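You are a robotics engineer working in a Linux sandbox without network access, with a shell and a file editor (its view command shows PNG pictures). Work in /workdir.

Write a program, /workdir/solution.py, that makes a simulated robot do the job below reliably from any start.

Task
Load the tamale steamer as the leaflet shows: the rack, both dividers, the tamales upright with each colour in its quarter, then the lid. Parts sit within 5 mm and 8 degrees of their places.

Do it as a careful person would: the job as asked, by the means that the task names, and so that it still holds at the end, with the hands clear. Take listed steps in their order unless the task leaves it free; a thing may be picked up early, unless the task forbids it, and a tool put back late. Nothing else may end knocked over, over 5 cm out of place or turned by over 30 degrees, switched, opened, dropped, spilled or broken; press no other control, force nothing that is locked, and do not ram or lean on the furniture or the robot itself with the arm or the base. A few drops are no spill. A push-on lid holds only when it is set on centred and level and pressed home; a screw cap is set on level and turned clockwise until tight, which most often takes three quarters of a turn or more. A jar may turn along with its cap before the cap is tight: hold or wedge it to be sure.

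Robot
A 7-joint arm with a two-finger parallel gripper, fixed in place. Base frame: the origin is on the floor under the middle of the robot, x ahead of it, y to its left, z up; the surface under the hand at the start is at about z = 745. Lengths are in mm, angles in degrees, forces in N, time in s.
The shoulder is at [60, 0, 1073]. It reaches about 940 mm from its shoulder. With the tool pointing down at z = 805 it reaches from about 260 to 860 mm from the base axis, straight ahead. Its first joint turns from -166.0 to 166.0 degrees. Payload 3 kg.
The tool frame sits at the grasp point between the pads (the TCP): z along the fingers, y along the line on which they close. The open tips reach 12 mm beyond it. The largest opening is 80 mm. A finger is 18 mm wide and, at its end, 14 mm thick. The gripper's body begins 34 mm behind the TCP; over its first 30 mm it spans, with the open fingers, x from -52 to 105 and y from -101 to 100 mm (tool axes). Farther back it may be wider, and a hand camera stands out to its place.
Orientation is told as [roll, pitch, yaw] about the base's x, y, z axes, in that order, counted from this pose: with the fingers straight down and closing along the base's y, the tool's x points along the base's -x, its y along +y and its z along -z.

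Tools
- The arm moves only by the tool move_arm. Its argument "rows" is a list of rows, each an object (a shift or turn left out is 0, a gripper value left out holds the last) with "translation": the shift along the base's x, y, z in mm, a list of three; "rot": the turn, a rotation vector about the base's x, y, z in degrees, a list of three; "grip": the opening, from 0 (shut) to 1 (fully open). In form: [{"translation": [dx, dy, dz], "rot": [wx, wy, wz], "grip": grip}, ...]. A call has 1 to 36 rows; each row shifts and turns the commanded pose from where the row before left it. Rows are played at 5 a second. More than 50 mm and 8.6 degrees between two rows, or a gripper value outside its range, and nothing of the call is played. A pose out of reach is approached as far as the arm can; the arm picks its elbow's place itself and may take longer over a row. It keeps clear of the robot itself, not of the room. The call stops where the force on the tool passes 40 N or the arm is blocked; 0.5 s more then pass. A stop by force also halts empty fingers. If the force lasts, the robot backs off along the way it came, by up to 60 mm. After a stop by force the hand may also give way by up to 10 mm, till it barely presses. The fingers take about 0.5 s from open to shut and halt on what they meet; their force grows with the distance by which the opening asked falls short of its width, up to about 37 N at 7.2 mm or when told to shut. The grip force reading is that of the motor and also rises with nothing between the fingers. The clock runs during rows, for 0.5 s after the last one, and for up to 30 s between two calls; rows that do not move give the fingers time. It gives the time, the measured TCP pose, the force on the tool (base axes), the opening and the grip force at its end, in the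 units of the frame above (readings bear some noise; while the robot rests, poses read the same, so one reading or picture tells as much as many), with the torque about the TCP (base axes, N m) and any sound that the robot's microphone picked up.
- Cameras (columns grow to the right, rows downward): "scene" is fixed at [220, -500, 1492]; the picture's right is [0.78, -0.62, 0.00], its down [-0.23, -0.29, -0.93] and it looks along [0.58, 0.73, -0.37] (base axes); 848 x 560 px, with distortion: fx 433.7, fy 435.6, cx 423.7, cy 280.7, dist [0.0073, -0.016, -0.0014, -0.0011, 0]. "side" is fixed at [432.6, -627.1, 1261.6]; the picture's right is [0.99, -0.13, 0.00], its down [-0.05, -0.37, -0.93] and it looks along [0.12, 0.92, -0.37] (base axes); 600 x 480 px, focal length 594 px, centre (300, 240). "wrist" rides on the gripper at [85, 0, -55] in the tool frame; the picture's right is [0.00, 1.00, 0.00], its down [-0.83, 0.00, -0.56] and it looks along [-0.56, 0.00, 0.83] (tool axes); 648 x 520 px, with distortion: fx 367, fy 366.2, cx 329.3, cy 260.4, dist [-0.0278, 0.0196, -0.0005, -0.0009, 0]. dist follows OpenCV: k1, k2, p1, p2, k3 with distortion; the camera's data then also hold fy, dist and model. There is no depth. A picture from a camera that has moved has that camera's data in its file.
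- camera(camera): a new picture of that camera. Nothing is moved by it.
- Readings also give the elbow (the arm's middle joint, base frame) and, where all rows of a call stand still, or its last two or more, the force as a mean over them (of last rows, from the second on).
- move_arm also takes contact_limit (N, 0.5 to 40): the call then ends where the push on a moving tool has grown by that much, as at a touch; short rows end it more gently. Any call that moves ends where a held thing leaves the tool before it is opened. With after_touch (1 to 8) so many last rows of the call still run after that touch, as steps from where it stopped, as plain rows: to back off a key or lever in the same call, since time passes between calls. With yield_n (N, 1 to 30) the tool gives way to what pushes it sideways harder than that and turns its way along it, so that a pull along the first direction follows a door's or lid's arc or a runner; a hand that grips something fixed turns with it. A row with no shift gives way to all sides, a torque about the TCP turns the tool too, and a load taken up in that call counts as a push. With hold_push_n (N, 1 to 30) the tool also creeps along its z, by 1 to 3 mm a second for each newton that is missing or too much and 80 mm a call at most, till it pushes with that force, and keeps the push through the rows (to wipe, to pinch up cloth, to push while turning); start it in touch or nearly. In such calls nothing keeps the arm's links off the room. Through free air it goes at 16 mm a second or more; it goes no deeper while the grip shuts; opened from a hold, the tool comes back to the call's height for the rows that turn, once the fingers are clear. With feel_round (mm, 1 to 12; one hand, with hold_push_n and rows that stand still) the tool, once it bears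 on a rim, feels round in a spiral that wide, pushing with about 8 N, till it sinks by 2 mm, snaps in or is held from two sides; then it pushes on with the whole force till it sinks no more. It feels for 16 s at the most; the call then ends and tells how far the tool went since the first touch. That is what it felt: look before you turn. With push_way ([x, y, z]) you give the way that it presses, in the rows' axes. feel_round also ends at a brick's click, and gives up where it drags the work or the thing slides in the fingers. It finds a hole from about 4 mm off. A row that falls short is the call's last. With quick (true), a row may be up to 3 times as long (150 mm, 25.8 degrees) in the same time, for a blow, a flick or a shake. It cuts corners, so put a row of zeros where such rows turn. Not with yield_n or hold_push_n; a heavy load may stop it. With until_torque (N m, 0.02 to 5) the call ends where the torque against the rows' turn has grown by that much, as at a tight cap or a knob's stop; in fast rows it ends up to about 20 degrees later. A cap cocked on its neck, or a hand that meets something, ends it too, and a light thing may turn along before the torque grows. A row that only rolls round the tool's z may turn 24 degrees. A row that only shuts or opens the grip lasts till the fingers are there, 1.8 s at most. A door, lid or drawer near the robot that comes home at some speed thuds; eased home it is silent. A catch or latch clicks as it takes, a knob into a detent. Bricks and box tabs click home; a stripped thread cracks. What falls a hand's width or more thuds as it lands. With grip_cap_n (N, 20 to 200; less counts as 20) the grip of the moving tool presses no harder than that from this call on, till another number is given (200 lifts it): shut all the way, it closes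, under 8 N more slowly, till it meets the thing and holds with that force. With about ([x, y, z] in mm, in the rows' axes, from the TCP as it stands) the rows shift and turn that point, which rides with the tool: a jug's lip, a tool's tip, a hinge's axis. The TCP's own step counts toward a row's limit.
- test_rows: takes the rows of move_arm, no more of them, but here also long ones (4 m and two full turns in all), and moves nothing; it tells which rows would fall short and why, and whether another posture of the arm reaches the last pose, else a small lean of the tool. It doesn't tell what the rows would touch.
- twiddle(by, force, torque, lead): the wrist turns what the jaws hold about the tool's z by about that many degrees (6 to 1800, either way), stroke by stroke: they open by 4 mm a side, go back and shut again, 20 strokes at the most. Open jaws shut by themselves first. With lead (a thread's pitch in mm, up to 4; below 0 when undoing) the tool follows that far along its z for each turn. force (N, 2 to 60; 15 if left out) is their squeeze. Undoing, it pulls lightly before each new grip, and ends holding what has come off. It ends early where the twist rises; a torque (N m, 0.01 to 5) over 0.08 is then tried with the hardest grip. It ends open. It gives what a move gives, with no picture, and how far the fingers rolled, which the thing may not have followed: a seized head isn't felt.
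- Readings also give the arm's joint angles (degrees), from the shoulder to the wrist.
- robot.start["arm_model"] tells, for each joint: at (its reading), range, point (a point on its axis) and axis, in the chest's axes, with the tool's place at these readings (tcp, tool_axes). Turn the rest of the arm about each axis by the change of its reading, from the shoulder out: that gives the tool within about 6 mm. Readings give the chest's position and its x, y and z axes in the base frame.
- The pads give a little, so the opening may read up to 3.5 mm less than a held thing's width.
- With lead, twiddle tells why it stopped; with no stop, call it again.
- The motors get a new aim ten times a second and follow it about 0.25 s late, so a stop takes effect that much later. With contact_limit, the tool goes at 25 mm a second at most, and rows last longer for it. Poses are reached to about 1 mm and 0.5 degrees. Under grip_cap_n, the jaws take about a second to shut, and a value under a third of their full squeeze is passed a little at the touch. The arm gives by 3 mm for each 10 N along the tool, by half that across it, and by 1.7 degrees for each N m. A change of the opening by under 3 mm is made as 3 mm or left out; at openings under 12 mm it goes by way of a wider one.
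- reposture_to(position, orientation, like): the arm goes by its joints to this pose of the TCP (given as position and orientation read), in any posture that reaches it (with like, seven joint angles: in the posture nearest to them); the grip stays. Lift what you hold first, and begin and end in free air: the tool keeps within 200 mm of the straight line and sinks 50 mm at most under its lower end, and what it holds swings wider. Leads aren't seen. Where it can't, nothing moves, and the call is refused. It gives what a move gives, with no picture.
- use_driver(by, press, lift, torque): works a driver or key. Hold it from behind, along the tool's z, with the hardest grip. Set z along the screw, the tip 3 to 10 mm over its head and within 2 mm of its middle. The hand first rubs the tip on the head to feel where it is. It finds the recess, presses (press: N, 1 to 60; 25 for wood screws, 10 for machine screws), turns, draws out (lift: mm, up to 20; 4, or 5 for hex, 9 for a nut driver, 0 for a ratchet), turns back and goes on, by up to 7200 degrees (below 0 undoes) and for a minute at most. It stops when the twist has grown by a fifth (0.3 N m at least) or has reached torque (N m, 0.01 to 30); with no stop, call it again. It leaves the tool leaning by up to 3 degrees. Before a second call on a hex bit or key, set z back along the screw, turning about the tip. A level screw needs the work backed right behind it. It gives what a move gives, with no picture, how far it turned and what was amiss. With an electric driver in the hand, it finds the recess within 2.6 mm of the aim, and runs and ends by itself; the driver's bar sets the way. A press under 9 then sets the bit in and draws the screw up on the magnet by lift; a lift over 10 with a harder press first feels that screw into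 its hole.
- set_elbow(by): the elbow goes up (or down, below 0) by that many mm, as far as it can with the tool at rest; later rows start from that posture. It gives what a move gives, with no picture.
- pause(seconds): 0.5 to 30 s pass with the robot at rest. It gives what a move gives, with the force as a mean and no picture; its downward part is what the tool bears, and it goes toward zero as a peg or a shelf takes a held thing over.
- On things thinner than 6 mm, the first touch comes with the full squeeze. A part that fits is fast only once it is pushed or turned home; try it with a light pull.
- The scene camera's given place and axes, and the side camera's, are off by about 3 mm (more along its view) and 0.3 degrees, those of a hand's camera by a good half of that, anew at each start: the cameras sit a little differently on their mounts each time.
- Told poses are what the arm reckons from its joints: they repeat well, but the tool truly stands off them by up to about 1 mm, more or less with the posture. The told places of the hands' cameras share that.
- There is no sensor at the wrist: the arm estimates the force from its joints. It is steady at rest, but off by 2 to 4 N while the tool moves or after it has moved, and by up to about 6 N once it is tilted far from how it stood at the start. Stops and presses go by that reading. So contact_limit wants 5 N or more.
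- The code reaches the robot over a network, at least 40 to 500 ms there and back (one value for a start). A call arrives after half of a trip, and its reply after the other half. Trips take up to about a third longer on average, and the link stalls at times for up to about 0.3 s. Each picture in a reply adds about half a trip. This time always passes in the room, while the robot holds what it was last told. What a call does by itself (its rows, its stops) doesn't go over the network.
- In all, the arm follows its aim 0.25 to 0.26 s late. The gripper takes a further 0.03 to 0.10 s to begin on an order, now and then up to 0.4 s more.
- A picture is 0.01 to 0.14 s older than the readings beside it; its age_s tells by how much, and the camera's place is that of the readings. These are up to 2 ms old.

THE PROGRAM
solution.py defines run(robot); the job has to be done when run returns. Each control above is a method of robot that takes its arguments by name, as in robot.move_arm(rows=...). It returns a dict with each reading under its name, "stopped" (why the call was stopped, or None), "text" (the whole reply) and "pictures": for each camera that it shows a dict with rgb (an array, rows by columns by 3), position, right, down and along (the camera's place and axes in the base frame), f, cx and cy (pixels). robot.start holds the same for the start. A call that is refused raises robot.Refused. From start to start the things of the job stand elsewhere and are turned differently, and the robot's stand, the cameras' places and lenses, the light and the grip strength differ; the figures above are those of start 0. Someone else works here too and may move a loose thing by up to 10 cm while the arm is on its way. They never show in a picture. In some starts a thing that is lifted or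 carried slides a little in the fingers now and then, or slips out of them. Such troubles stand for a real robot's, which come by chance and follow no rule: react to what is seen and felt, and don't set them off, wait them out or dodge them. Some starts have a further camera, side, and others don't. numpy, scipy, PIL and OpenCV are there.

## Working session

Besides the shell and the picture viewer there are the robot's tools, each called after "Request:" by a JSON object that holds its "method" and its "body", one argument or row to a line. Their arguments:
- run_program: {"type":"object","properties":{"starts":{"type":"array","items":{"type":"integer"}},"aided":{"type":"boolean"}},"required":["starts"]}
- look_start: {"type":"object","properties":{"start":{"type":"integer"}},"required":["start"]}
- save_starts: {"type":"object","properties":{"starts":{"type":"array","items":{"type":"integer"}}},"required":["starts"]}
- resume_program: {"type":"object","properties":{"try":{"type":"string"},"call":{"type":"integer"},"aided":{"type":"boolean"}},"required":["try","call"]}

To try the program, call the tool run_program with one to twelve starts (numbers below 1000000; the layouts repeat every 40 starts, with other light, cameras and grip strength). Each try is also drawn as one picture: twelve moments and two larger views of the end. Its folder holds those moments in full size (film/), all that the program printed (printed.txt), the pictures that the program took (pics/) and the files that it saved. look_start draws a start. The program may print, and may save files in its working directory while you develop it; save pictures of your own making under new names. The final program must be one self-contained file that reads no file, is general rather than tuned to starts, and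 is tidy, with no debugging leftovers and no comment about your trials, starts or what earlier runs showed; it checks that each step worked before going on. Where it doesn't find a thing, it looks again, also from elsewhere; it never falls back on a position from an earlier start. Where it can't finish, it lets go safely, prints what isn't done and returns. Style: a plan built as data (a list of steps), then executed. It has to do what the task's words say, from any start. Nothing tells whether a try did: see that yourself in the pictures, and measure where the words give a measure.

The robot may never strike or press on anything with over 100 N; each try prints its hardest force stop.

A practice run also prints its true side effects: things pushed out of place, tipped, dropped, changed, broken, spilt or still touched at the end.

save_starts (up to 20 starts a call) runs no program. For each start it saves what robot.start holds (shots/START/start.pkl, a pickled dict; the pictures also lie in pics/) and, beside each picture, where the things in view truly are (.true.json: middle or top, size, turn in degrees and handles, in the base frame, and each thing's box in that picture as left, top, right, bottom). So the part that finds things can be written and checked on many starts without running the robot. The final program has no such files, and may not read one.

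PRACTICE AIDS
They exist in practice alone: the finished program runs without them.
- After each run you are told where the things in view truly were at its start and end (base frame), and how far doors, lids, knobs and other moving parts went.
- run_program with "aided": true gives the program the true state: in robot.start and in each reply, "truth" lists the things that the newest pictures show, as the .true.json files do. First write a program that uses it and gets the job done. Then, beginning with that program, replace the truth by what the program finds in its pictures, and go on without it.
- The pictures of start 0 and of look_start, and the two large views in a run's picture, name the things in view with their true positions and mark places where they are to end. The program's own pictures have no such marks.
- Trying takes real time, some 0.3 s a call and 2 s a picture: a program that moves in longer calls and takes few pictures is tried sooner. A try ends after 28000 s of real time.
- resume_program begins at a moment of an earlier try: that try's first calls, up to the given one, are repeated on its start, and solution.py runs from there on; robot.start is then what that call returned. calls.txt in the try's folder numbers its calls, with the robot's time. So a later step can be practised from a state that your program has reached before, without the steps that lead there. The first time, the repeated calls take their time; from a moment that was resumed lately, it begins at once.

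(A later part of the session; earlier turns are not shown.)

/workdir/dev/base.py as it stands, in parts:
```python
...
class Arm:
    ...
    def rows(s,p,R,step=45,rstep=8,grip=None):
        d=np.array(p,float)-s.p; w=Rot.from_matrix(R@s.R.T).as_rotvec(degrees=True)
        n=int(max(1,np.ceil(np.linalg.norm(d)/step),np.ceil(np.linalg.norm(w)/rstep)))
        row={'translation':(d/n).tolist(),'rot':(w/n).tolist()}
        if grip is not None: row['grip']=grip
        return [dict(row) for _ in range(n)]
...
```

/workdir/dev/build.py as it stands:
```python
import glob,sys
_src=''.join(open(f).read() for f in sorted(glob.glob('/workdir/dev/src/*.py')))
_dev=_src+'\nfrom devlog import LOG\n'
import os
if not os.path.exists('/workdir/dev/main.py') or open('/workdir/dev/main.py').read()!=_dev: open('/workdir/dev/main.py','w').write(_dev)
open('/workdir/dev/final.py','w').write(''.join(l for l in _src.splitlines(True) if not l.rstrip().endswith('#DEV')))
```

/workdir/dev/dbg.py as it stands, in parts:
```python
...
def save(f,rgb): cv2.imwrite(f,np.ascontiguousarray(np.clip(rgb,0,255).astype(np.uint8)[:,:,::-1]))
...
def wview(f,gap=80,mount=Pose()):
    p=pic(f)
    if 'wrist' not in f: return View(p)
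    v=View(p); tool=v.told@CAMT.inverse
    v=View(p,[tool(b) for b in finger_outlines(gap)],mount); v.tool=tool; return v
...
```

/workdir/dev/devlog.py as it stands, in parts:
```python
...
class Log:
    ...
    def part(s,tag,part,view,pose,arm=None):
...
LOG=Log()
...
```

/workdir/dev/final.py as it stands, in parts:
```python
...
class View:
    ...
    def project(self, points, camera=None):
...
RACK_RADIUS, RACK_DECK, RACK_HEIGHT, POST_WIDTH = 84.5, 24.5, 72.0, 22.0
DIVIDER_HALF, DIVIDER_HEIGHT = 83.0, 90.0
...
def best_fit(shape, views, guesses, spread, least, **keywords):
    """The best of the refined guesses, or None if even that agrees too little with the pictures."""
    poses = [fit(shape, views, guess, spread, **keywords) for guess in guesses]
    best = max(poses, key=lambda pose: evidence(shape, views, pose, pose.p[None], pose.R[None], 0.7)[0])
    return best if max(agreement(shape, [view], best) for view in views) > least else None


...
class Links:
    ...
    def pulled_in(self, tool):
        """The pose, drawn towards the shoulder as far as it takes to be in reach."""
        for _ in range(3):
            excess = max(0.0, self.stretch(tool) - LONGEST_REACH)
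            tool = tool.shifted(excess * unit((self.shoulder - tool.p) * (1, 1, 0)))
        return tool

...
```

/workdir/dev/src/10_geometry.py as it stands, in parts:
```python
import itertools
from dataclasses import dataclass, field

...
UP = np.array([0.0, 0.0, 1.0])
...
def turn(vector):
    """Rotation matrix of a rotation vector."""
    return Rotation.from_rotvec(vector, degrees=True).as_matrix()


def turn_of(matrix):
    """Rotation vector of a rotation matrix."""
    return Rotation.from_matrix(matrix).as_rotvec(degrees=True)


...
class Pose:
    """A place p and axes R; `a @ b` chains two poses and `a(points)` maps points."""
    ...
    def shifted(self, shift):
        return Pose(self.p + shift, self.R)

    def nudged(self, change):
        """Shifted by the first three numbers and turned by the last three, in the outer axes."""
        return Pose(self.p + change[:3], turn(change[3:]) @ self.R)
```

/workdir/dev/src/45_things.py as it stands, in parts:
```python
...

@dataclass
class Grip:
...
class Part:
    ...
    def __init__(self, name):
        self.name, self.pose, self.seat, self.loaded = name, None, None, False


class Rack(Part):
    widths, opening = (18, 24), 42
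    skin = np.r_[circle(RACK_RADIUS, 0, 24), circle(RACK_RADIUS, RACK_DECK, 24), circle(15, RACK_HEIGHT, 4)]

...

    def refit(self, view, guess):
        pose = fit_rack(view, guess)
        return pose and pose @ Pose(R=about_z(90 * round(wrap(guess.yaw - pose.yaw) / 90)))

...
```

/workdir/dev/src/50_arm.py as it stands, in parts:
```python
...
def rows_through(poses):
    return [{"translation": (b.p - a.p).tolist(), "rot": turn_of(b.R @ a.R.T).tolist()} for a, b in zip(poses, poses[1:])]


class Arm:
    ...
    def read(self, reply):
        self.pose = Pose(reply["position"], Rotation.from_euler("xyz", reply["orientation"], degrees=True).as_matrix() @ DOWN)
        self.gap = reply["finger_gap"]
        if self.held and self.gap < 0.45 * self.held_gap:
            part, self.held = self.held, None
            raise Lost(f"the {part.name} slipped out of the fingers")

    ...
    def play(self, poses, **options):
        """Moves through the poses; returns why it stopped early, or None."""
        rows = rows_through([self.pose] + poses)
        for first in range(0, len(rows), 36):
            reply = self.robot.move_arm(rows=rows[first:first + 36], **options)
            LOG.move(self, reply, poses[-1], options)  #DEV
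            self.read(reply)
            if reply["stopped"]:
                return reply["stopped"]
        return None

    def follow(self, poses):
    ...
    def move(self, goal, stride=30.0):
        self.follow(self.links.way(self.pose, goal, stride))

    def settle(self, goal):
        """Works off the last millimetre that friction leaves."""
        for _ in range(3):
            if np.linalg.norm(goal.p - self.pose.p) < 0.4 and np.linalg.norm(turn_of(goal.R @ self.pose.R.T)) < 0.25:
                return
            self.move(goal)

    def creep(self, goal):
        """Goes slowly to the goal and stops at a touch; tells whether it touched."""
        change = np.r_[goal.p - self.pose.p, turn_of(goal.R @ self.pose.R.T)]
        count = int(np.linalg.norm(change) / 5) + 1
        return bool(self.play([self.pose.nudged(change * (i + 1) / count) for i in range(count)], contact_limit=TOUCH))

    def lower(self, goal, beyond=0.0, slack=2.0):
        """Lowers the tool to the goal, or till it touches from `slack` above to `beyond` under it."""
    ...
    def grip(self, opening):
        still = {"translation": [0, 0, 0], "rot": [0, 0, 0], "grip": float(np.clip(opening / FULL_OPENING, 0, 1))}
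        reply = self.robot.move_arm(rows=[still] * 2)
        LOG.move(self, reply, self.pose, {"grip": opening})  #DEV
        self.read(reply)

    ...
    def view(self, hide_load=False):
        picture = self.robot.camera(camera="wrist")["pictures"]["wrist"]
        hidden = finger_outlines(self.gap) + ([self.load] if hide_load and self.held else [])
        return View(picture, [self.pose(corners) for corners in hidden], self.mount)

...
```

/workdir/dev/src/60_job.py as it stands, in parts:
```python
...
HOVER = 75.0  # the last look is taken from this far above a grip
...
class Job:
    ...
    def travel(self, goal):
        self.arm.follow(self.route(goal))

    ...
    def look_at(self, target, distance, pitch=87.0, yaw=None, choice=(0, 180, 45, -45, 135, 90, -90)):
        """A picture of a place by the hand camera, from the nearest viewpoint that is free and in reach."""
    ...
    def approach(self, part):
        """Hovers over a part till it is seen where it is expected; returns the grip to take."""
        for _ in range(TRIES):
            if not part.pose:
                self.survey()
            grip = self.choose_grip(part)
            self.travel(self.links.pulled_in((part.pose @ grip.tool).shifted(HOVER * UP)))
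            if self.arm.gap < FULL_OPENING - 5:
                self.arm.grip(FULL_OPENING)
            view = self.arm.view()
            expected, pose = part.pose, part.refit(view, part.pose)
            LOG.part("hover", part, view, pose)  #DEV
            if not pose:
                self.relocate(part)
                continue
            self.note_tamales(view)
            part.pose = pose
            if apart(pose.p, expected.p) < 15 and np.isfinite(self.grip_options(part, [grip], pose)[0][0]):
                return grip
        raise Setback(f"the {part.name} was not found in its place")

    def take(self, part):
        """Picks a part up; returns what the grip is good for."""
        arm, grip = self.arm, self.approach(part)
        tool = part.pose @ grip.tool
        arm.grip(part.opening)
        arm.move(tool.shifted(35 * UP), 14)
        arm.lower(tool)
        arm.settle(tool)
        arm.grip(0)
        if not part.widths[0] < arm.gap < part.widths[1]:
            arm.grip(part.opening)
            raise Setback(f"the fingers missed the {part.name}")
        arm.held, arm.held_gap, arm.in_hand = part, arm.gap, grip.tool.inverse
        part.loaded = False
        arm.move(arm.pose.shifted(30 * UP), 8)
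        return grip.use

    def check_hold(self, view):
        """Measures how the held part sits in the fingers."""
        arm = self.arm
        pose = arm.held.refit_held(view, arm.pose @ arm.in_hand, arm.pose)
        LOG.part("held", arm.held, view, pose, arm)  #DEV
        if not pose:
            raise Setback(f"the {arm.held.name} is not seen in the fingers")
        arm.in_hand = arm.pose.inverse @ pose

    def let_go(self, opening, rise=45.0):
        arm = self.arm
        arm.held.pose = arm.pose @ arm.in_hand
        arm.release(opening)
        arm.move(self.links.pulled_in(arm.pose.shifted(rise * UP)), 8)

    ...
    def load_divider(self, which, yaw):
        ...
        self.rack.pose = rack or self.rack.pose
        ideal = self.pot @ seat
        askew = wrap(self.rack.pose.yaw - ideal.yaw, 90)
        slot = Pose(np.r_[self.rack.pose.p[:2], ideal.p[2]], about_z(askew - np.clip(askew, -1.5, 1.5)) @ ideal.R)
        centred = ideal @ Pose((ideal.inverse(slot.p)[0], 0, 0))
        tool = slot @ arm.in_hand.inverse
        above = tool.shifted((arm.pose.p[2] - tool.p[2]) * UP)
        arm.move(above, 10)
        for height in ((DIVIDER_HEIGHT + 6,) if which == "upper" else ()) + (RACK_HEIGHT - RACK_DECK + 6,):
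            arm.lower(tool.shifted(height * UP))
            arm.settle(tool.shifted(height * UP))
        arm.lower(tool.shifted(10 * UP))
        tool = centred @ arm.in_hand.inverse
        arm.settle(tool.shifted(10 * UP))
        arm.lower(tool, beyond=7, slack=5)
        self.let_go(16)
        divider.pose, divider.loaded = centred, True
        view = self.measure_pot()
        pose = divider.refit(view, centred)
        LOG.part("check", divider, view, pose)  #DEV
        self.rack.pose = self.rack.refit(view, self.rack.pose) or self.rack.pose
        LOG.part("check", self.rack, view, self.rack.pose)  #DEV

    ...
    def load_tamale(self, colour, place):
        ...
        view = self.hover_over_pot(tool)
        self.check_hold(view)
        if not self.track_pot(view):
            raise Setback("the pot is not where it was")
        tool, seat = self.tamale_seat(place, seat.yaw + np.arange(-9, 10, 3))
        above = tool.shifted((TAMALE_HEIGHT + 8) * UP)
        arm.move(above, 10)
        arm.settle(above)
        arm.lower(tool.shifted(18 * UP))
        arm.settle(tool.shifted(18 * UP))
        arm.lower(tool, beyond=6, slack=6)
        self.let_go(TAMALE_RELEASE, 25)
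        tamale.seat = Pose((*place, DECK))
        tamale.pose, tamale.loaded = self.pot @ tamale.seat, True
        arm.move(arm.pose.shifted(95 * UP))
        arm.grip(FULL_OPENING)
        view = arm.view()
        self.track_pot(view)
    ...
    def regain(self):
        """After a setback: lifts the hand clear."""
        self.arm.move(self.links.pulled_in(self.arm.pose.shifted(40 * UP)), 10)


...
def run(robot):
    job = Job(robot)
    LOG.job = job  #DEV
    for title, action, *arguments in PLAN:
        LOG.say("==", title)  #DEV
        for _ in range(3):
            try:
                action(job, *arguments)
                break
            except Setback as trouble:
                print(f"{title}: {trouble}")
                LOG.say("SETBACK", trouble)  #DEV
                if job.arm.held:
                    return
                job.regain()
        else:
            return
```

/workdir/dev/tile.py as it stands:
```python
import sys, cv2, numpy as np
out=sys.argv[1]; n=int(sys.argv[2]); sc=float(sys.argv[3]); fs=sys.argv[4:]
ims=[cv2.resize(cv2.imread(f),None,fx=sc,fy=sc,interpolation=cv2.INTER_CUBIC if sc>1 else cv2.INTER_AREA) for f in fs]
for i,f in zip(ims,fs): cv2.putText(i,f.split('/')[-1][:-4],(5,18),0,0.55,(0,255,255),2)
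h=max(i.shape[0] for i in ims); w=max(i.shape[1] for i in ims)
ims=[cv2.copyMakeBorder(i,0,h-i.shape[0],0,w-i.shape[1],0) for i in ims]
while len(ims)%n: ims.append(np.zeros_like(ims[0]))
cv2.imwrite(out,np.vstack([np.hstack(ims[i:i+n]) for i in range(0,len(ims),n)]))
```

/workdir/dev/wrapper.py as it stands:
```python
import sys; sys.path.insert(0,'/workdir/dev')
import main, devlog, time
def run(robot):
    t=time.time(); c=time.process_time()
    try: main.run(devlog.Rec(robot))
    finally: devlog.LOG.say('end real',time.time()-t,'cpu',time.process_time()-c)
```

Request:
{"method": "run_program", "body": {
  "starts": [21,5,7],
  "aided": true
}}

```text
start 21: the program ran to its end; ended at 94 s after 55 calls; force stops 0; side effects: none; picture: runs/013_start21/film.png
truly, at the start (base frame, mm): small tamale pot middle [428.0, 300.0, 821.0], turned -45.0 degrees; steamer rack middle [136.0, 526.0, 790.0], turned -144.0 degrees; lower divider middle [244.0, 590.0, 799.0], turned -45.0 degrees; upper divider middle [279.0, 626.0, 799.0], turned -45.0 degrees; frozen green tamale middle [362.0, 536.0, 804.0], turned 135.0 degrees; frozen green tamale middle [515.0, 20.0, 804.0], turned -134.0 degrees; frozen red tamale middle [201.0, 349.0, 804.0], turned 2.0 degrees; frozen red tamale middle [394.0, 466.0, 804.0], turned -124.0 degrees; frozen pink tamale middle [590.0, 258.0, 804.0], turned 164.0 degrees; frozen pink tamale middle [262.0, 419.0, 804.0], turned 47.0 degrees; frozen yellow tamale middle [534.0, 210.0, 804.0], turned -164.0 degrees; frozen yellow tamale middle [697.0, 231.0, 804.0], turned 66.0 degrees; glass steamer lid middle [658.0, 71.0, 777.0], turned -45.0 degrees; blue board middle [428.0, 300.0, 760.0], turned -45.0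 degrees; steamer leaflet middle [672.0, 495.0, 878.0], turned -42.0 degrees
truly, at the end (base frame, mm): small tamale pot middle [428.0, 300.0, 821.0], turned -45.0 degrees; steamer rack middle [136.0, 526.0, 790.0], turned -144.0 degrees; lower divider middle [244.0, 590.0, 799.0], turned -45.0 degrees; upper divider middle [279.0, 626.0, 799.0], turned -45.0 degrees; frozen green tamale middle [362.0, 536.0, 804.0], turned 135.0 degrees; frozen green tamale middle [515.0, 20.0, 804.0], turned -134.0 degrees; frozen red tamale middle [201.0, 349.0, 804.0], turned 2.0 degrees; frozen red tamale middle [394.0, 466.0, 804.0], turned -124.0 degrees; frozen pink tamale middle [590.0, 258.0, 804.0], turned 164.0 degrees; frozen pink tamale middle [262.0, 419.0, 804.0], turned 47.0 degrees; frozen yellow tamale middle [534.0, 210.0, 804.0], turned -164.0 degrees; frozen yellow tamale middle [697.0, 231.0, 804.0], turned 66.0 degrees; glass steamer lid middle [658.0, 71.0, 777.0], turned -45.0 degrees; blue board middle [428.0, 300.0, 760.0], turned -45.0 degrees; steamer leaflet middle [672.0, 495.0, 878.0], turned -42.0 degrees

start 5: the program ran to its end; ended at 101 s after 57 calls; force stops 0; side effects: none; picture: runs/013_start5/film.png
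truly, at the start (base frame, mm): small tamale pot middle [499.0, 371.0, 821.0], turned -45.0 degrees; steamer rack middle [161.0, 530.0, 786.0], turned 55.0 degrees; lower divider middle [315.0, 661.0, 799.0], turned -45.0 degrees; upper divider middle [350.0, 696.0, 799.0], turned -45.0 degrees; frozen green tamale middle [385.0, 523.0, 804.0], turned 104.0 degrees; frozen green tamale middle [607.0, 206.0, 804.0], turned 151.0 degrees; frozen red tamale middle [262.0, 421.0, 804.0], turned 90.0 degrees; frozen red tamale middle [441.0, 596.0, 804.0], turned 78.0 degrees; frozen pink tamale middle [641.0, 280.0, 804.0], turned -45.0 degrees; frozen pink tamale middle [301.0, 619.0, 804.0], turned 126.0 degrees; frozen yellow tamale middle [498.0, 171.0, 804.0], turned 132.0 degrees; frozen yellow tamale middle [758.0, 301.0, 804.0], turned 162.0 degrees; glass steamer lid middle [728.0, 141.0, 777.0], turned -45.0 degrees; blue board middle [499.0, 371.0, 760.0], turned -45.0 degrees
truly, at the end (base frame, mm): small tamale pot middle [499.0, 371.0, 821.0], turned -45.0 degrees; steamer rack middle [161.0, 530.0, 786.0], turned 55.0 degrees; lower divider middle [315.0, 661.0, 799.0], turned -45.0 degrees; upper divider middle [350.0, 696.0, 799.0], turned -45.0 degrees; frozen green tamale middle [385.0, 523.0, 804.0], turned 104.0 degrees; frozen green tamale middle [607.0, 206.0, 804.0], turned 151.0 degrees; frozen red tamale middle [262.0, 421.0, 804.0], turned 90.0 degrees; frozen red tamale middle [441.0, 596.0, 804.0], turned 78.0 degrees; frozen pink tamale middle [641.0, 280.0, 804.0], turned -45.0 degrees; frozen pink tamale middle [301.0, 619.0, 804.0], turned 126.0 degrees; frozen yellow tamale middle [498.0, 171.0, 804.0], turned 132.0 degrees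; frozen yellow tamale middle [758.0, 301.0, 804.0], turned 162.0 degrees; glass steamer lid middle [728.0, 141.0, 777.0], turned -45.0 degrees; blue board middle [499.0, 371.0, 760.0], turned -45.0 degrees; steamer leaflet middle [641.0, 683.0, 878.0], turned -43.0 degrees

start 7: the program ran to its end; ended at 114 s after 57 calls; force stops 0; side effects: none; picture: runs/013_start7/film.png
truly, at the start (base frame, mm): small tamale pot middle [615.0, -40.0, 821.0], turned -90.0 degrees; steamer rack middle [505.0, 343.0, 786.0], turned 140.0 degrees; lower divider middle [690.0, 295.0, 799.0], turned -90.0 degrees; upper divider middle [740.0, 295.0, 799.0], turned -90.0 degrees; frozen green tamale middle [646.0, 103.0, 804.0], turned 169.0 degrees; frozen green tamale middle [555.0, -200.0, 804.0], turned 93.0 degrees; frozen red tamale middle [416.0, 29.0, 795.0], turned -65.0 degrees; frozen red tamale middle [801.0, 251.0, 795.0], turned 100.0 degrees; frozen pink tamale middle [757.0, -293.0, 804.0], turned 49.0 degrees; frozen pink tamale middle [579.0, 125.0, 804.0], turned -90.0 degrees; frozen yellow tamale middle [484.0, -206.0, 804.0], turned -143.0 degrees; frozen yellow tamale middle [642.0, -168.0, 804.0], turned -111.0 degrees; glass steamer lid middle [593.0, -357.0, 777.0], turned 78.0 degrees; blue board middle [615.0, -40.0, 760.0], turned -90.0 degrees
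truly, at the end (base frame, mm): small tamale pot middle [615.0, -40.0, 821.0], turned -90.0 degrees; steamer rack middle [505.0, 343.0, 786.0], turned 140.0 degrees; lower divider middle [690.0, 295.0, 799.0], turned -90.0 degrees; upper divider middle [740.0, 295.0, 799.0], turned -90.0 degrees; frozen green tamale middle [646.0, 103.0, 804.0], turned 169.0 degrees; frozen green tamale middle [555.0, -200.0, 804.0], turned 93.0 degrees; frozen red tamale middle [416.0, 29.0, 795.0], turned -65.0 degrees; frozen red tamale middle [801.0, 251.0, 795.0], turned 100.0 degrees; frozen pink tamale middle [757.0, -293.0, 804.0], turned 49.0 degrees; frozen pink tamale middle [579.0, 125.0, 804.0], turned -90.0 degrees; frozen yellow tamale middle [484.0, -206.0, 804.0], turned -143.0 degrees; frozen yellow tamale middle [642.0, -168.0, 804.0], turned -111.0 degrees; glass steamer lid middle [593.0, -357.0, 777.0], turned 78.0 degrees; blue board middle [615.0, -40.0, 760.0], turned -90.0 degrees; steamer leaflet middle [960.0, -48.0, 878.0], turned -104.0 degrees
```

```bash
cd /workdir; for d in runs/013_*; do grep -E 'start|end|best|fail' $d/log.txt; done; grep -A70 -m1 'cmd' runs/013_start21/log.txt | cut -c1-400
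```

```text
[0] start 06:50:59
[9] best (90, 30, 130)
[11] best (90, 30, 130)
[55] end 06:52:46 107.22
[0] start 06:50:55
[11] best (90, 30, 130)
[13] best (90, 30, 130)
[57] end 06:52:47 111.86
[0] start 06:50:56
[10] best (90, 30, 130)
[13] best (90, 30, 130)
[57] end 06:52:57 121.56
[18] cmd [0. 0. 0.] 1 0 {} moved [-0.1  0.  -0.1] err [-0.1  0.  -0.1] t 39.00
[19] cmd [0. 0. 0.] 1 0 {} moved [0. 0. 0.] err [-0.1  0.  -0.1] t 39.90
[20] cmd [0. 0. 0.] 1 0 {} moved [0. 0. 0.] err [-0.1  0.  -0.1] t 40.90
[21] cmd [ 0.1 -0.1  0.4] 2 0 {} moved [0. 0. 0.] err [-0.2  0.1 -0.5] t 42.00
[22] cmd [ 0.1 -0.3  0.2] 2 0 {} moved [0. 0. 0.] err [-0.2  0.4 -0.7] t 43.10
[23] cmd [ 0.8  0.6 -0.4] 2 0 {} moved [0. 0. 0.] err [-1.  -0.2 -0.3] t 44.30
[24] cmd [-0.8 -0.4  0. ] 2 0 {} moved [0. 0. 0.] err [-0.3  0.2 -0.3] t 45.40
[25] cmd [-1.4 -0.1 -0.7] 2 0 {} moved [-1.5 -0.4 -1.1] err [-0.4 -0.1 -0.7] t 46.50
[26] cmd [-0.4 -0.3 -0.2] 2 0 {} moved [-0.5  0.3 -0.1] err [-0.4  0.6 -0.6] t 47.70
[27] cmd [ 0.2  0.6 -0.1] 2 0 {} moved [ 0.   0.  -0.1] err [-0.7 -0.1 -0.6] t 48.80
[28] cmd [ 0.8 -0.4  0.2] 2 0 {} moved [ 0.7 -0.5  0.1] err [-0.8 -0.2 -0.7] t 49.90
[29] cmd [0.5 0.  0. ] 2 0 {} moved [0.  0.  0.1] err [-1.3 -0.2 -0.6] t 51.10
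[30] cmd [0.5 0.  0. ] 2 0 {} moved [ 1.1 -0.6  0.2] err [-0.7 -0.8 -0.4] t 52.20
[31] cmd [0.5 0.  0. ] 2 0 {} moved [-0.1  0.1  0.1] err [-1.3 -0.7 -0.3] t 53.30
[32] cmd [0.5 0.  0. ] 2 0 {} moved [ 0.3  1.1 -0.3] err [-1.5  0.4 -0.6] t 54.50
[33] cmd [0.  0.5 0. ] 2 0 {} moved [ 0.  -0.1  0.1] err [-1.5 -0.2 -0.5] t 55.60
[34] cmd [0.  0.5 0. ] 2 0 {} moved [0. 0. 0.] err [-1.5 -0.7 -0.5] t 56.80
[35] cmd [0.  0.5 0. ] 2 0 {} moved [ 0.3  1.2 -0.1] err [-1.2  0.  -0.6] t 57.90
[36] cmd [0.  0.5 0. ] 2 0 {} moved [ 0.  -0.1  0.1] err [-1.2 -0.6 -0.5] t 59.00
[37] cmd [ 13.6   1.4 -11.2] 4 0 {} moved [ 13.7   1.2 -11.3] err [-1.  -0.8 -0.6] t 60.50
[38] cmd [-13.8  -6.9   3.3] 4 0 {} moved [-14.4  -6.4   3. ] err [-1.6 -0.3 -1. ] t 62.10
[39] cmd [-15.1  -3.1  -2.4] 4 0 {} moved [-15.1  -3.2  -1.9] err [-1.6 -0.4 -0.5] t 63.60
[40] cmd [8.1 3.2 5.3] 4 0 {} moved [8.1 3.3 4.4] err [-1.6 -0.3 -1.4] t 65.20
[41] cmd [-9.8 -1.9 11.8] 4 0 {} moved [-9.7 -1.7 12.3] err [-1.5 -0.  -0.9] t 66.80
[42] cmd [ 22.4 -18.9  22.7] 4 0 {} moved [ 22.3 -19.6  22.7] err [-1.6 -0.8 -0.9] t 68.30
[43] cmd [20.2 11.7  4. ] 4 3 {} moved [20.  12.2  4. ] err [-1.8 -0.3 -0.8] t 70.40
[44] cmd [-4.7 21.9 29.4] 4 3 {} moved [-5.3 21.8 29.5] err [-2.4 -0.3 -0.7] t 72.60
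[45] cmd [27.  19.7  5.4] 4 3 {} moved [27.6 19.8  4.8] err [-1.8 -0.3 -1.3] t 74.70
[46] cmd [-18.1  -0.1   9.8] 4 3 {} moved [-17.7  -0.3  10.2] err [-1.4 -0.5 -0.9] t 76.90
[47] cmd [-19.3   5.9   6.4] 4 3 {} moved [-19.8   5.9   6.2] err [-1.8 -0.5 -1.2] t 79.00
[48] cmd [ 10.4 -17.8  -9.9] 4 3 {} moved [ 10.8 -17.5  -9.9] err [-1.5 -0.3 -1.2] t 81.20
[49] cmd [  0.   0. -40.] 8 0 {'contact_limit': 7} moved [  0.    0.1 -39.8] err [-1.5 -0.2 -1. ] t 83.50
[50] cmd [ 0.  0. 40.] 4 0 {} moved [-0.5 -0.4 40. ] err [-2.  -0.6 -1. ] t 85.00
[51] cmd [  0.   0. -40.] 8 0 {'contact_limit': 7} moved [  0.4   0.6 -39. ] err [-1.6  0.   0. ] t 87.40
[52] cmd [ 0.  0. 40.] 4 0 {} moved [-0.5 -0.4 39. ] err [-2.1 -0.4 -1. ] t 88.90
[53] cmd [  0.   0. -40.] 8 0 {'contact_limit': 7} moved [  0.6   0.2 -39.7] err [-1.5 -0.2 -0.7] t 91.30
[54] cmd [ 0.  0. 40.] 4 0 {} moved [-0.5  0.  40.1] err [-2.  -0.2 -0.6] t 92.80
[55] time_s: 93.8
position: [448.2, 314.6, 1129.4]
orientation: [0.5, 0.0, 34.9]
force: [-1.6, 1.1, 0.2]
torque: [-0.09, -0.33, 0.04]
finger_gap: 80.0
gripper_force: 0.0
joint angles: [40.2, -10.5, -1.2, 121.7, 0.3, 68.7, 4.0]
elbow: [79.0, 14.0, 1399.0]
joints allow a turn about the tool's z of: [110.0, -210.0]
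chest position: [-0.0, 0.1, 1072.8]
chest axes: [[1.0, 0.0, 0.0], [0.0, 1.0, 0.0], [0.0, 0.0, 1.0]]
[55] end 06:52:46 107.22
```

```bash
cd /workdir; ls runs/013_start21/pics runs/013_start5/pics runs/013_start7/pics | grep png | tr '\n' ' '; a=$(ls runs/013_start21/pics/*wrist.png | tail -2); b=$(ls runs/013_start5/pics/*wrist.png | tail -2); python3 dev/tile.py dev/m1.png 2 1.2 $a $b
```

```text
000_scene.png 000_side.png 000_wrist.png 004_wrist.png 007_wrist.png 011_wrist.png 014_wrist.png 016_wrist.png 000_scene.png 000_side.png 000_wrist.png 005_wrist.png 010_wrist.png 013_wrist.png 016_wrist.png 018_wrist.png 000_scene.png 000_side.png 000_wrist.png 004_wrist.png 007_wrist.png 013_wrist.png 017_wrist.png 020_wrist.png 
```

View /workdir/dev/m1.png

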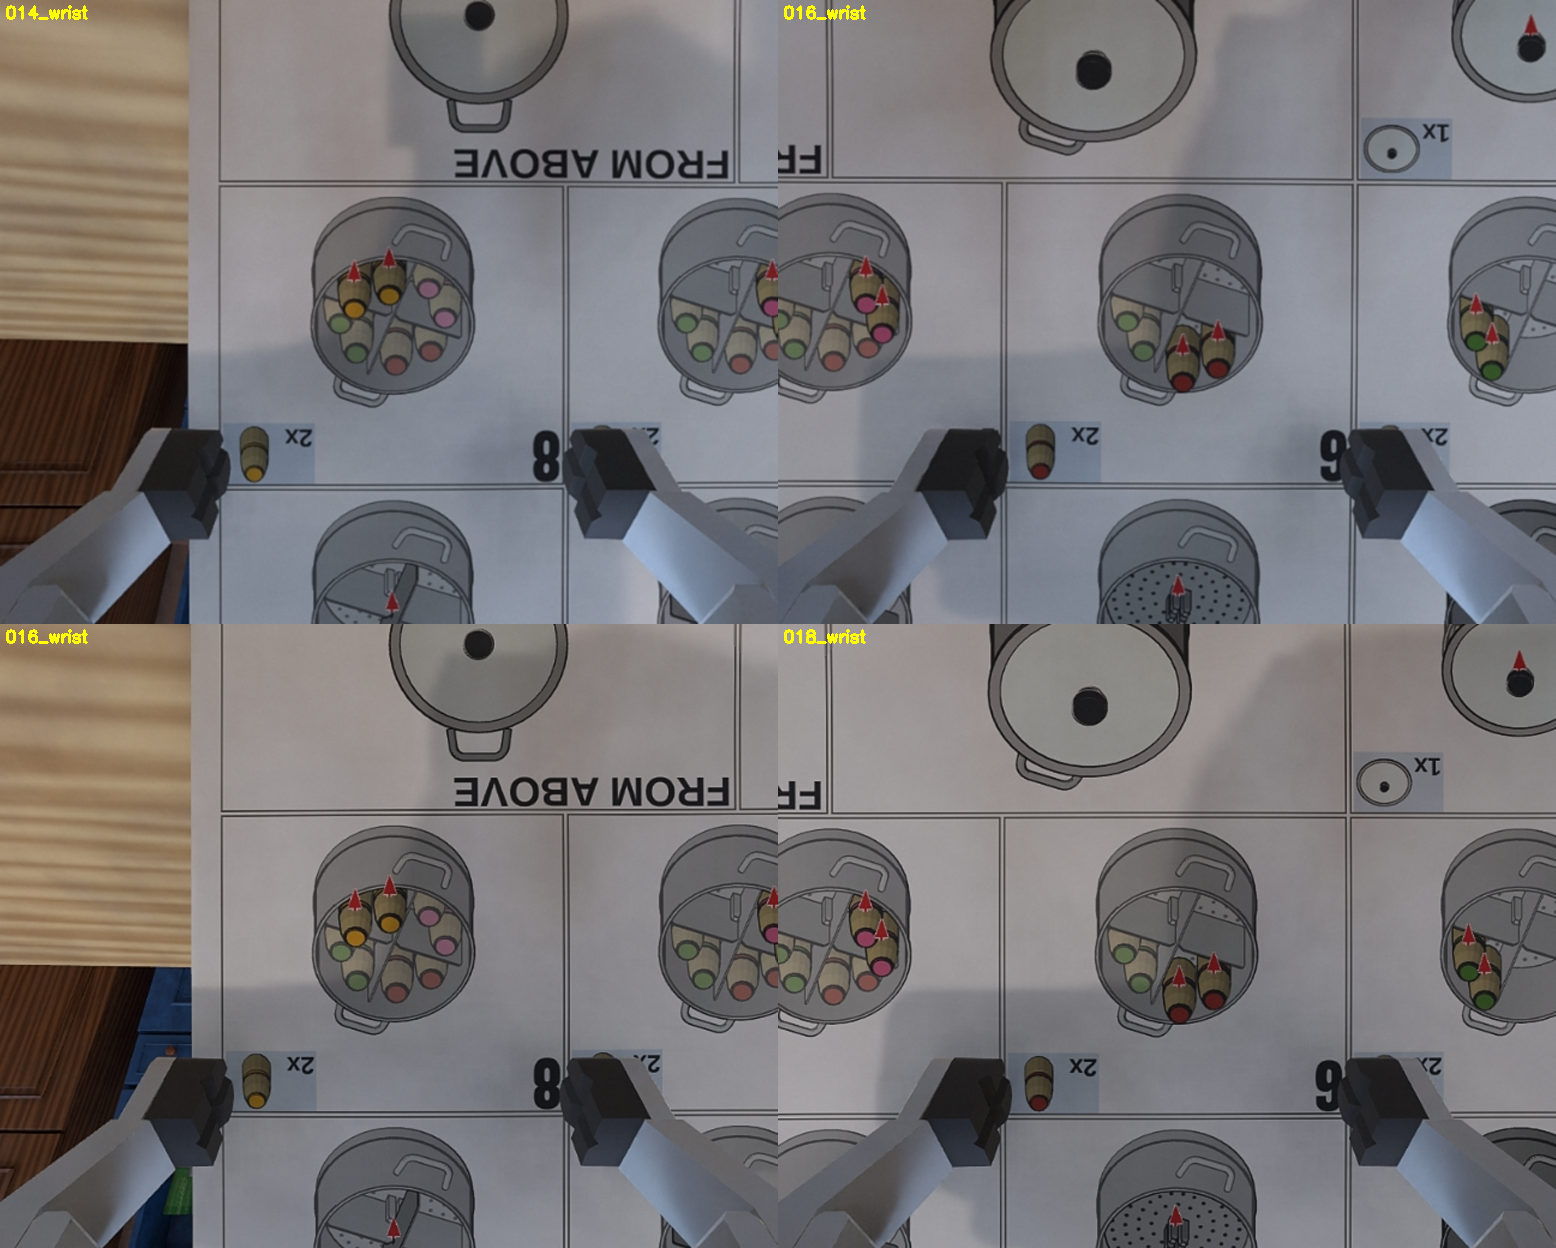

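```bash
cd /workdir/dev; cat > t2.py <<'E'
from dbg import *
f='/workdir/runs/013_start21/pics/014_wrist.png'
v=wview(f)
# undistorted, rotated crop
cam=v.camera
X,Y=np.meshgrid(np.arange(0.25,-0.25,-0.0005),np.arange(0.25,-0.29,-0.0005))
P=cam(np.dstack([X,Y,np.ones_like(X)])*130)
uv=v.project(P).astype(np.float32)
im=cv2.remap(v.rgb,uv[...,0],uv[...,1],cv2.INTER_CUBIC)
save('m1.png',im*1.6); print(im.shape)
E
python3 t2.py
```

```text
(1080, 1000, 3)
```

View /workdir/dev/m1.png

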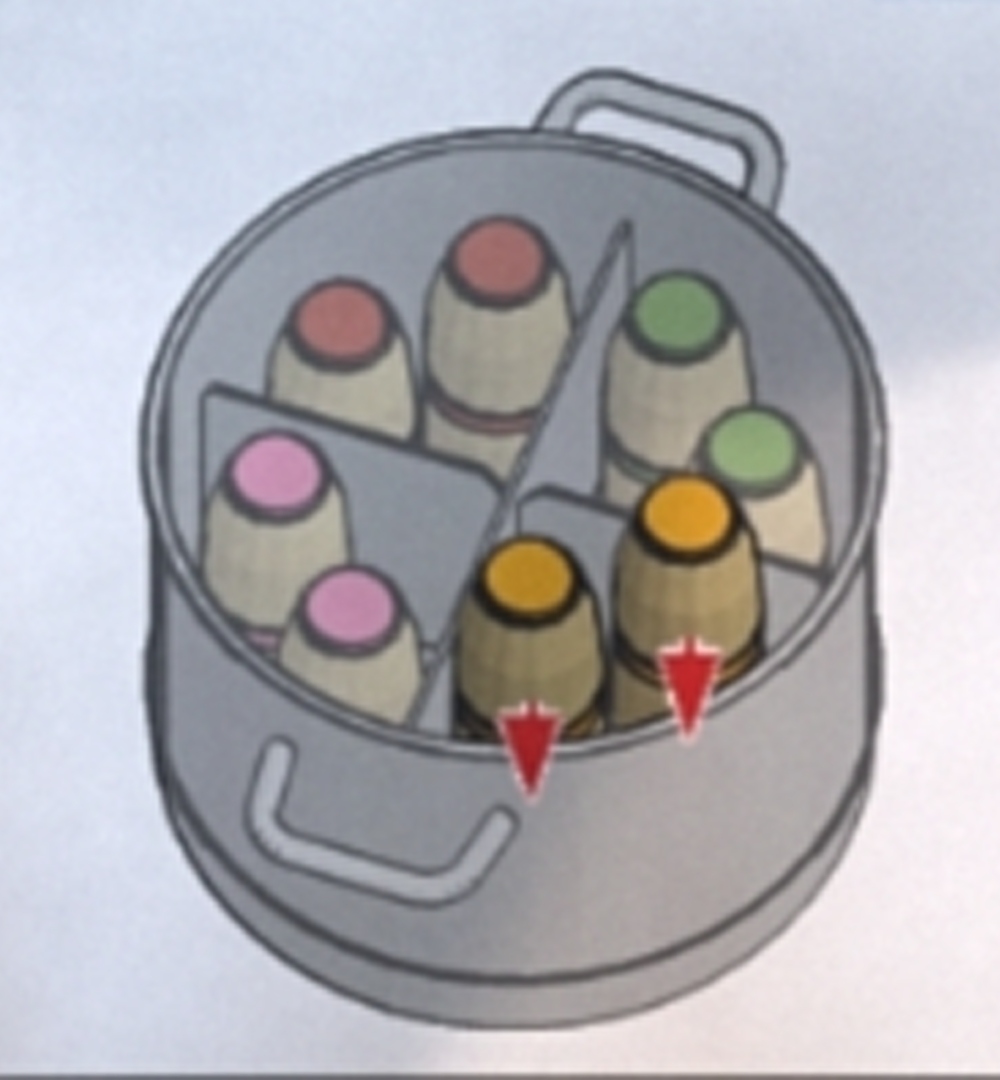

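```bash
cd /workdir
python3 - <<'E'
import re
def sub(f,a,b,n=1):
    p='/workdir/dev/src/'+f; s=open(p).read(); assert a in s,(f,a); open(p,'w').write(s.replace(a,b) if n==0 else s.replace(a,b,n))
sub('10_geometry.py','dataclass, field','dataclass')
sub('50_arm.py','''        rows = rows_through([self.pose] + poses)
        for first in range(0, len(rows), 36):
            reply = self.robot.move_arm(rows=rows[first:first + 36], **options)
            LOG.move(self, reply, poses[-1], options)  #DEV
            self.read(reply)
            if reply["stopped"]:
                return reply["stopped"]
        return None
''','''        rows = rows_through([self.aim] + poses)
        for first in range(0, len(rows), 36):
            reply = self.robot.move_arm(rows=rows[first:first + 36], **options)
            LOG.move(self, reply, poses[-1], options)  #DEV
            self.read(reply)
            if reply["stopped"]:
                return reply["stopped"]
        if poses and np.linalg.norm(poses[-1].p - self.pose.p) < 3:
            self.aim = self.pose.nudged(self.pose.change_to(poses[-1]) / 2)
        return None
''')
sub('50_arm.py','''        self.gap = reply["finger_gap"]
''','''        self.aim, self.gap = self.pose, reply["finger_gap"]
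''')
sub('10_geometry.py','''        return Pose(self.p + change[:3], turn(change[3:]) @ self.R)
''','''        return Pose(self.p + change[:3], turn(change[3:]) @ self.R)

    def change_to(self, other):
        return np.r_[other.p - self.p, turn_of(other.R @ self.R.T)]
''')
s=open('/workdir/dev/src/50_arm.py').read()
s=re.sub(r'    def settle\(self, goal\):.*?self\.move\(goal\)\n\n','',s,flags=re.S)
s=s.replace("np.r_[goal.p - self.pose.p, turn_of(goal.R @ self.pose.R.T)]","self.pose.change_to(goal)")
open('/workdir/dev/src/50_arm.py','w').write(s)
s=open('/workdir/dev/src/60_job.py').read()
s=re.sub(r' +arm\.settle\(.*\)\n','',s)
s=s.replace('23.5','24').replace('(54, ','(55, ').replace('(-54, ','(-55, ').replace(', 54)',', 55)').replace(', -54)',', -55)')
s=s.replace('''self.travel(self.links.pulled_in((part.pose @ grip.tool).shifted(HOVER * UP)))''','''self.travel(self.links.pulled_in(part.outlook(part.pose @ grip.tool).shifted(HOVER * UP)))''')
s=s.replace('''        arm.move(tool.shifted(35 * UP), 14)
''','''        arm.move(tool.shifted(35 * UP), 20)
''')
s=s.replace('''        arm.lower(tool.shifted(10 * UP))
        tool = centred @ arm.in_hand.inverse
        arm.lower(tool, beyond=7, slack=5)
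''','''        arm.lower(centred @ arm.in_hand.inverse, beyond=7, slack=18)
''')
s=s.replace('''        for height in ((DIVIDER_HEIGHT + 6,) if which == "upper" else ()) + (RACK_HEIGHT - RACK_DECK + 6,):
            arm.lower(tool.shifted(height * UP))
''','''        arm.lower(tool.shifted(30 * UP))
''')
s=s.replace('''        arm.lower(tool.shifted(18 * UP))
''','')
s=s.replace('''        self.arm.move(self.links.pulled_in(self.arm.pose.shifted(40 * UP)), 10)
''','''        arm = self.arm
        arm.move(self.links.pulled_in(arm.pose.shifted(40 * UP)), 10)
        if arm.held:
            tool = arm.held.pose @ arm.in_hand.inverse
            self.travel(tool.shifted(45 * UP))
            arm.lower(tool, beyond=8, slack=18)
            self.let_go(arm.held.opening)
''')
s=s.replace('''                if job.arm.held:
                    return
''','''                if isinstance(trouble, Lost):  #DEV
                    job.arm.view(); job.look_at(np.r_[job.arm.pose.p[:2], 754], 400); return  #DEV
''')
open('/workdir/dev/src/60_job.py','w').write(s)
sub('45_things.py','''        self.name, self.pose, self.seat, self.loaded = name, None, None, False
''','''        self.name, self.pose, self.seat, self.loaded = name, None, None, False

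    def outlook(self, tool):
        """The tool pose from above which the part shows well before it is gripped."""
        return tool
''')
sub('45_things.py','''    def refit(self, view, guess):
        return best_fit(divider_shape, [view], [guess], (2, 2, 0, 0, 0, 1), 0.3, blurs=(4, 2, 0.7))
''','''    def outlook(self, tool):
        return Pose(self.pose((0, -45, DIVIDER_HEIGHT)) + 25 * tool.R[:, 0], tool.R)

    def refit(self, view, guess):
        return best_fit(divider_shape, [view], [guess], (2, 2, 0, 0, 0, 1), 0.3, blurs=(4, 2, 0.7))
''')
E
cp dev/wrapper.py solution.py; python3 dev/build.py; grep -n 'PLAN = ' -A18 dev/src/60_job.py | tail -11
```

```text
493-    ("stand the second green tamale in", Job.load_tamale, "green", (24, 55)),
494-    ("stand the first red tamale in", Job.load_tamale, "red", (-24, 55)),
495-    ("stand the second red tamale in", Job.load_tamale, "red", (-55, 24)),
496-    ("stand the first pink tamale in", Job.load_tamale, "pink", (-55, -24)),
497-    ("stand the second pink tamale in", Job.load_tamale, "pink", (-24, -55)),
498-    ("stand the first yellow tamale in", Job.load_tamale, "yellow", (24, -55)),
499-    ("stand the second yellow tamale in", Job.load_tamale, "yellow", (55, -24)),
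500-    ("put the lid on", Job.load_lid),
501-]
502-
503-
```

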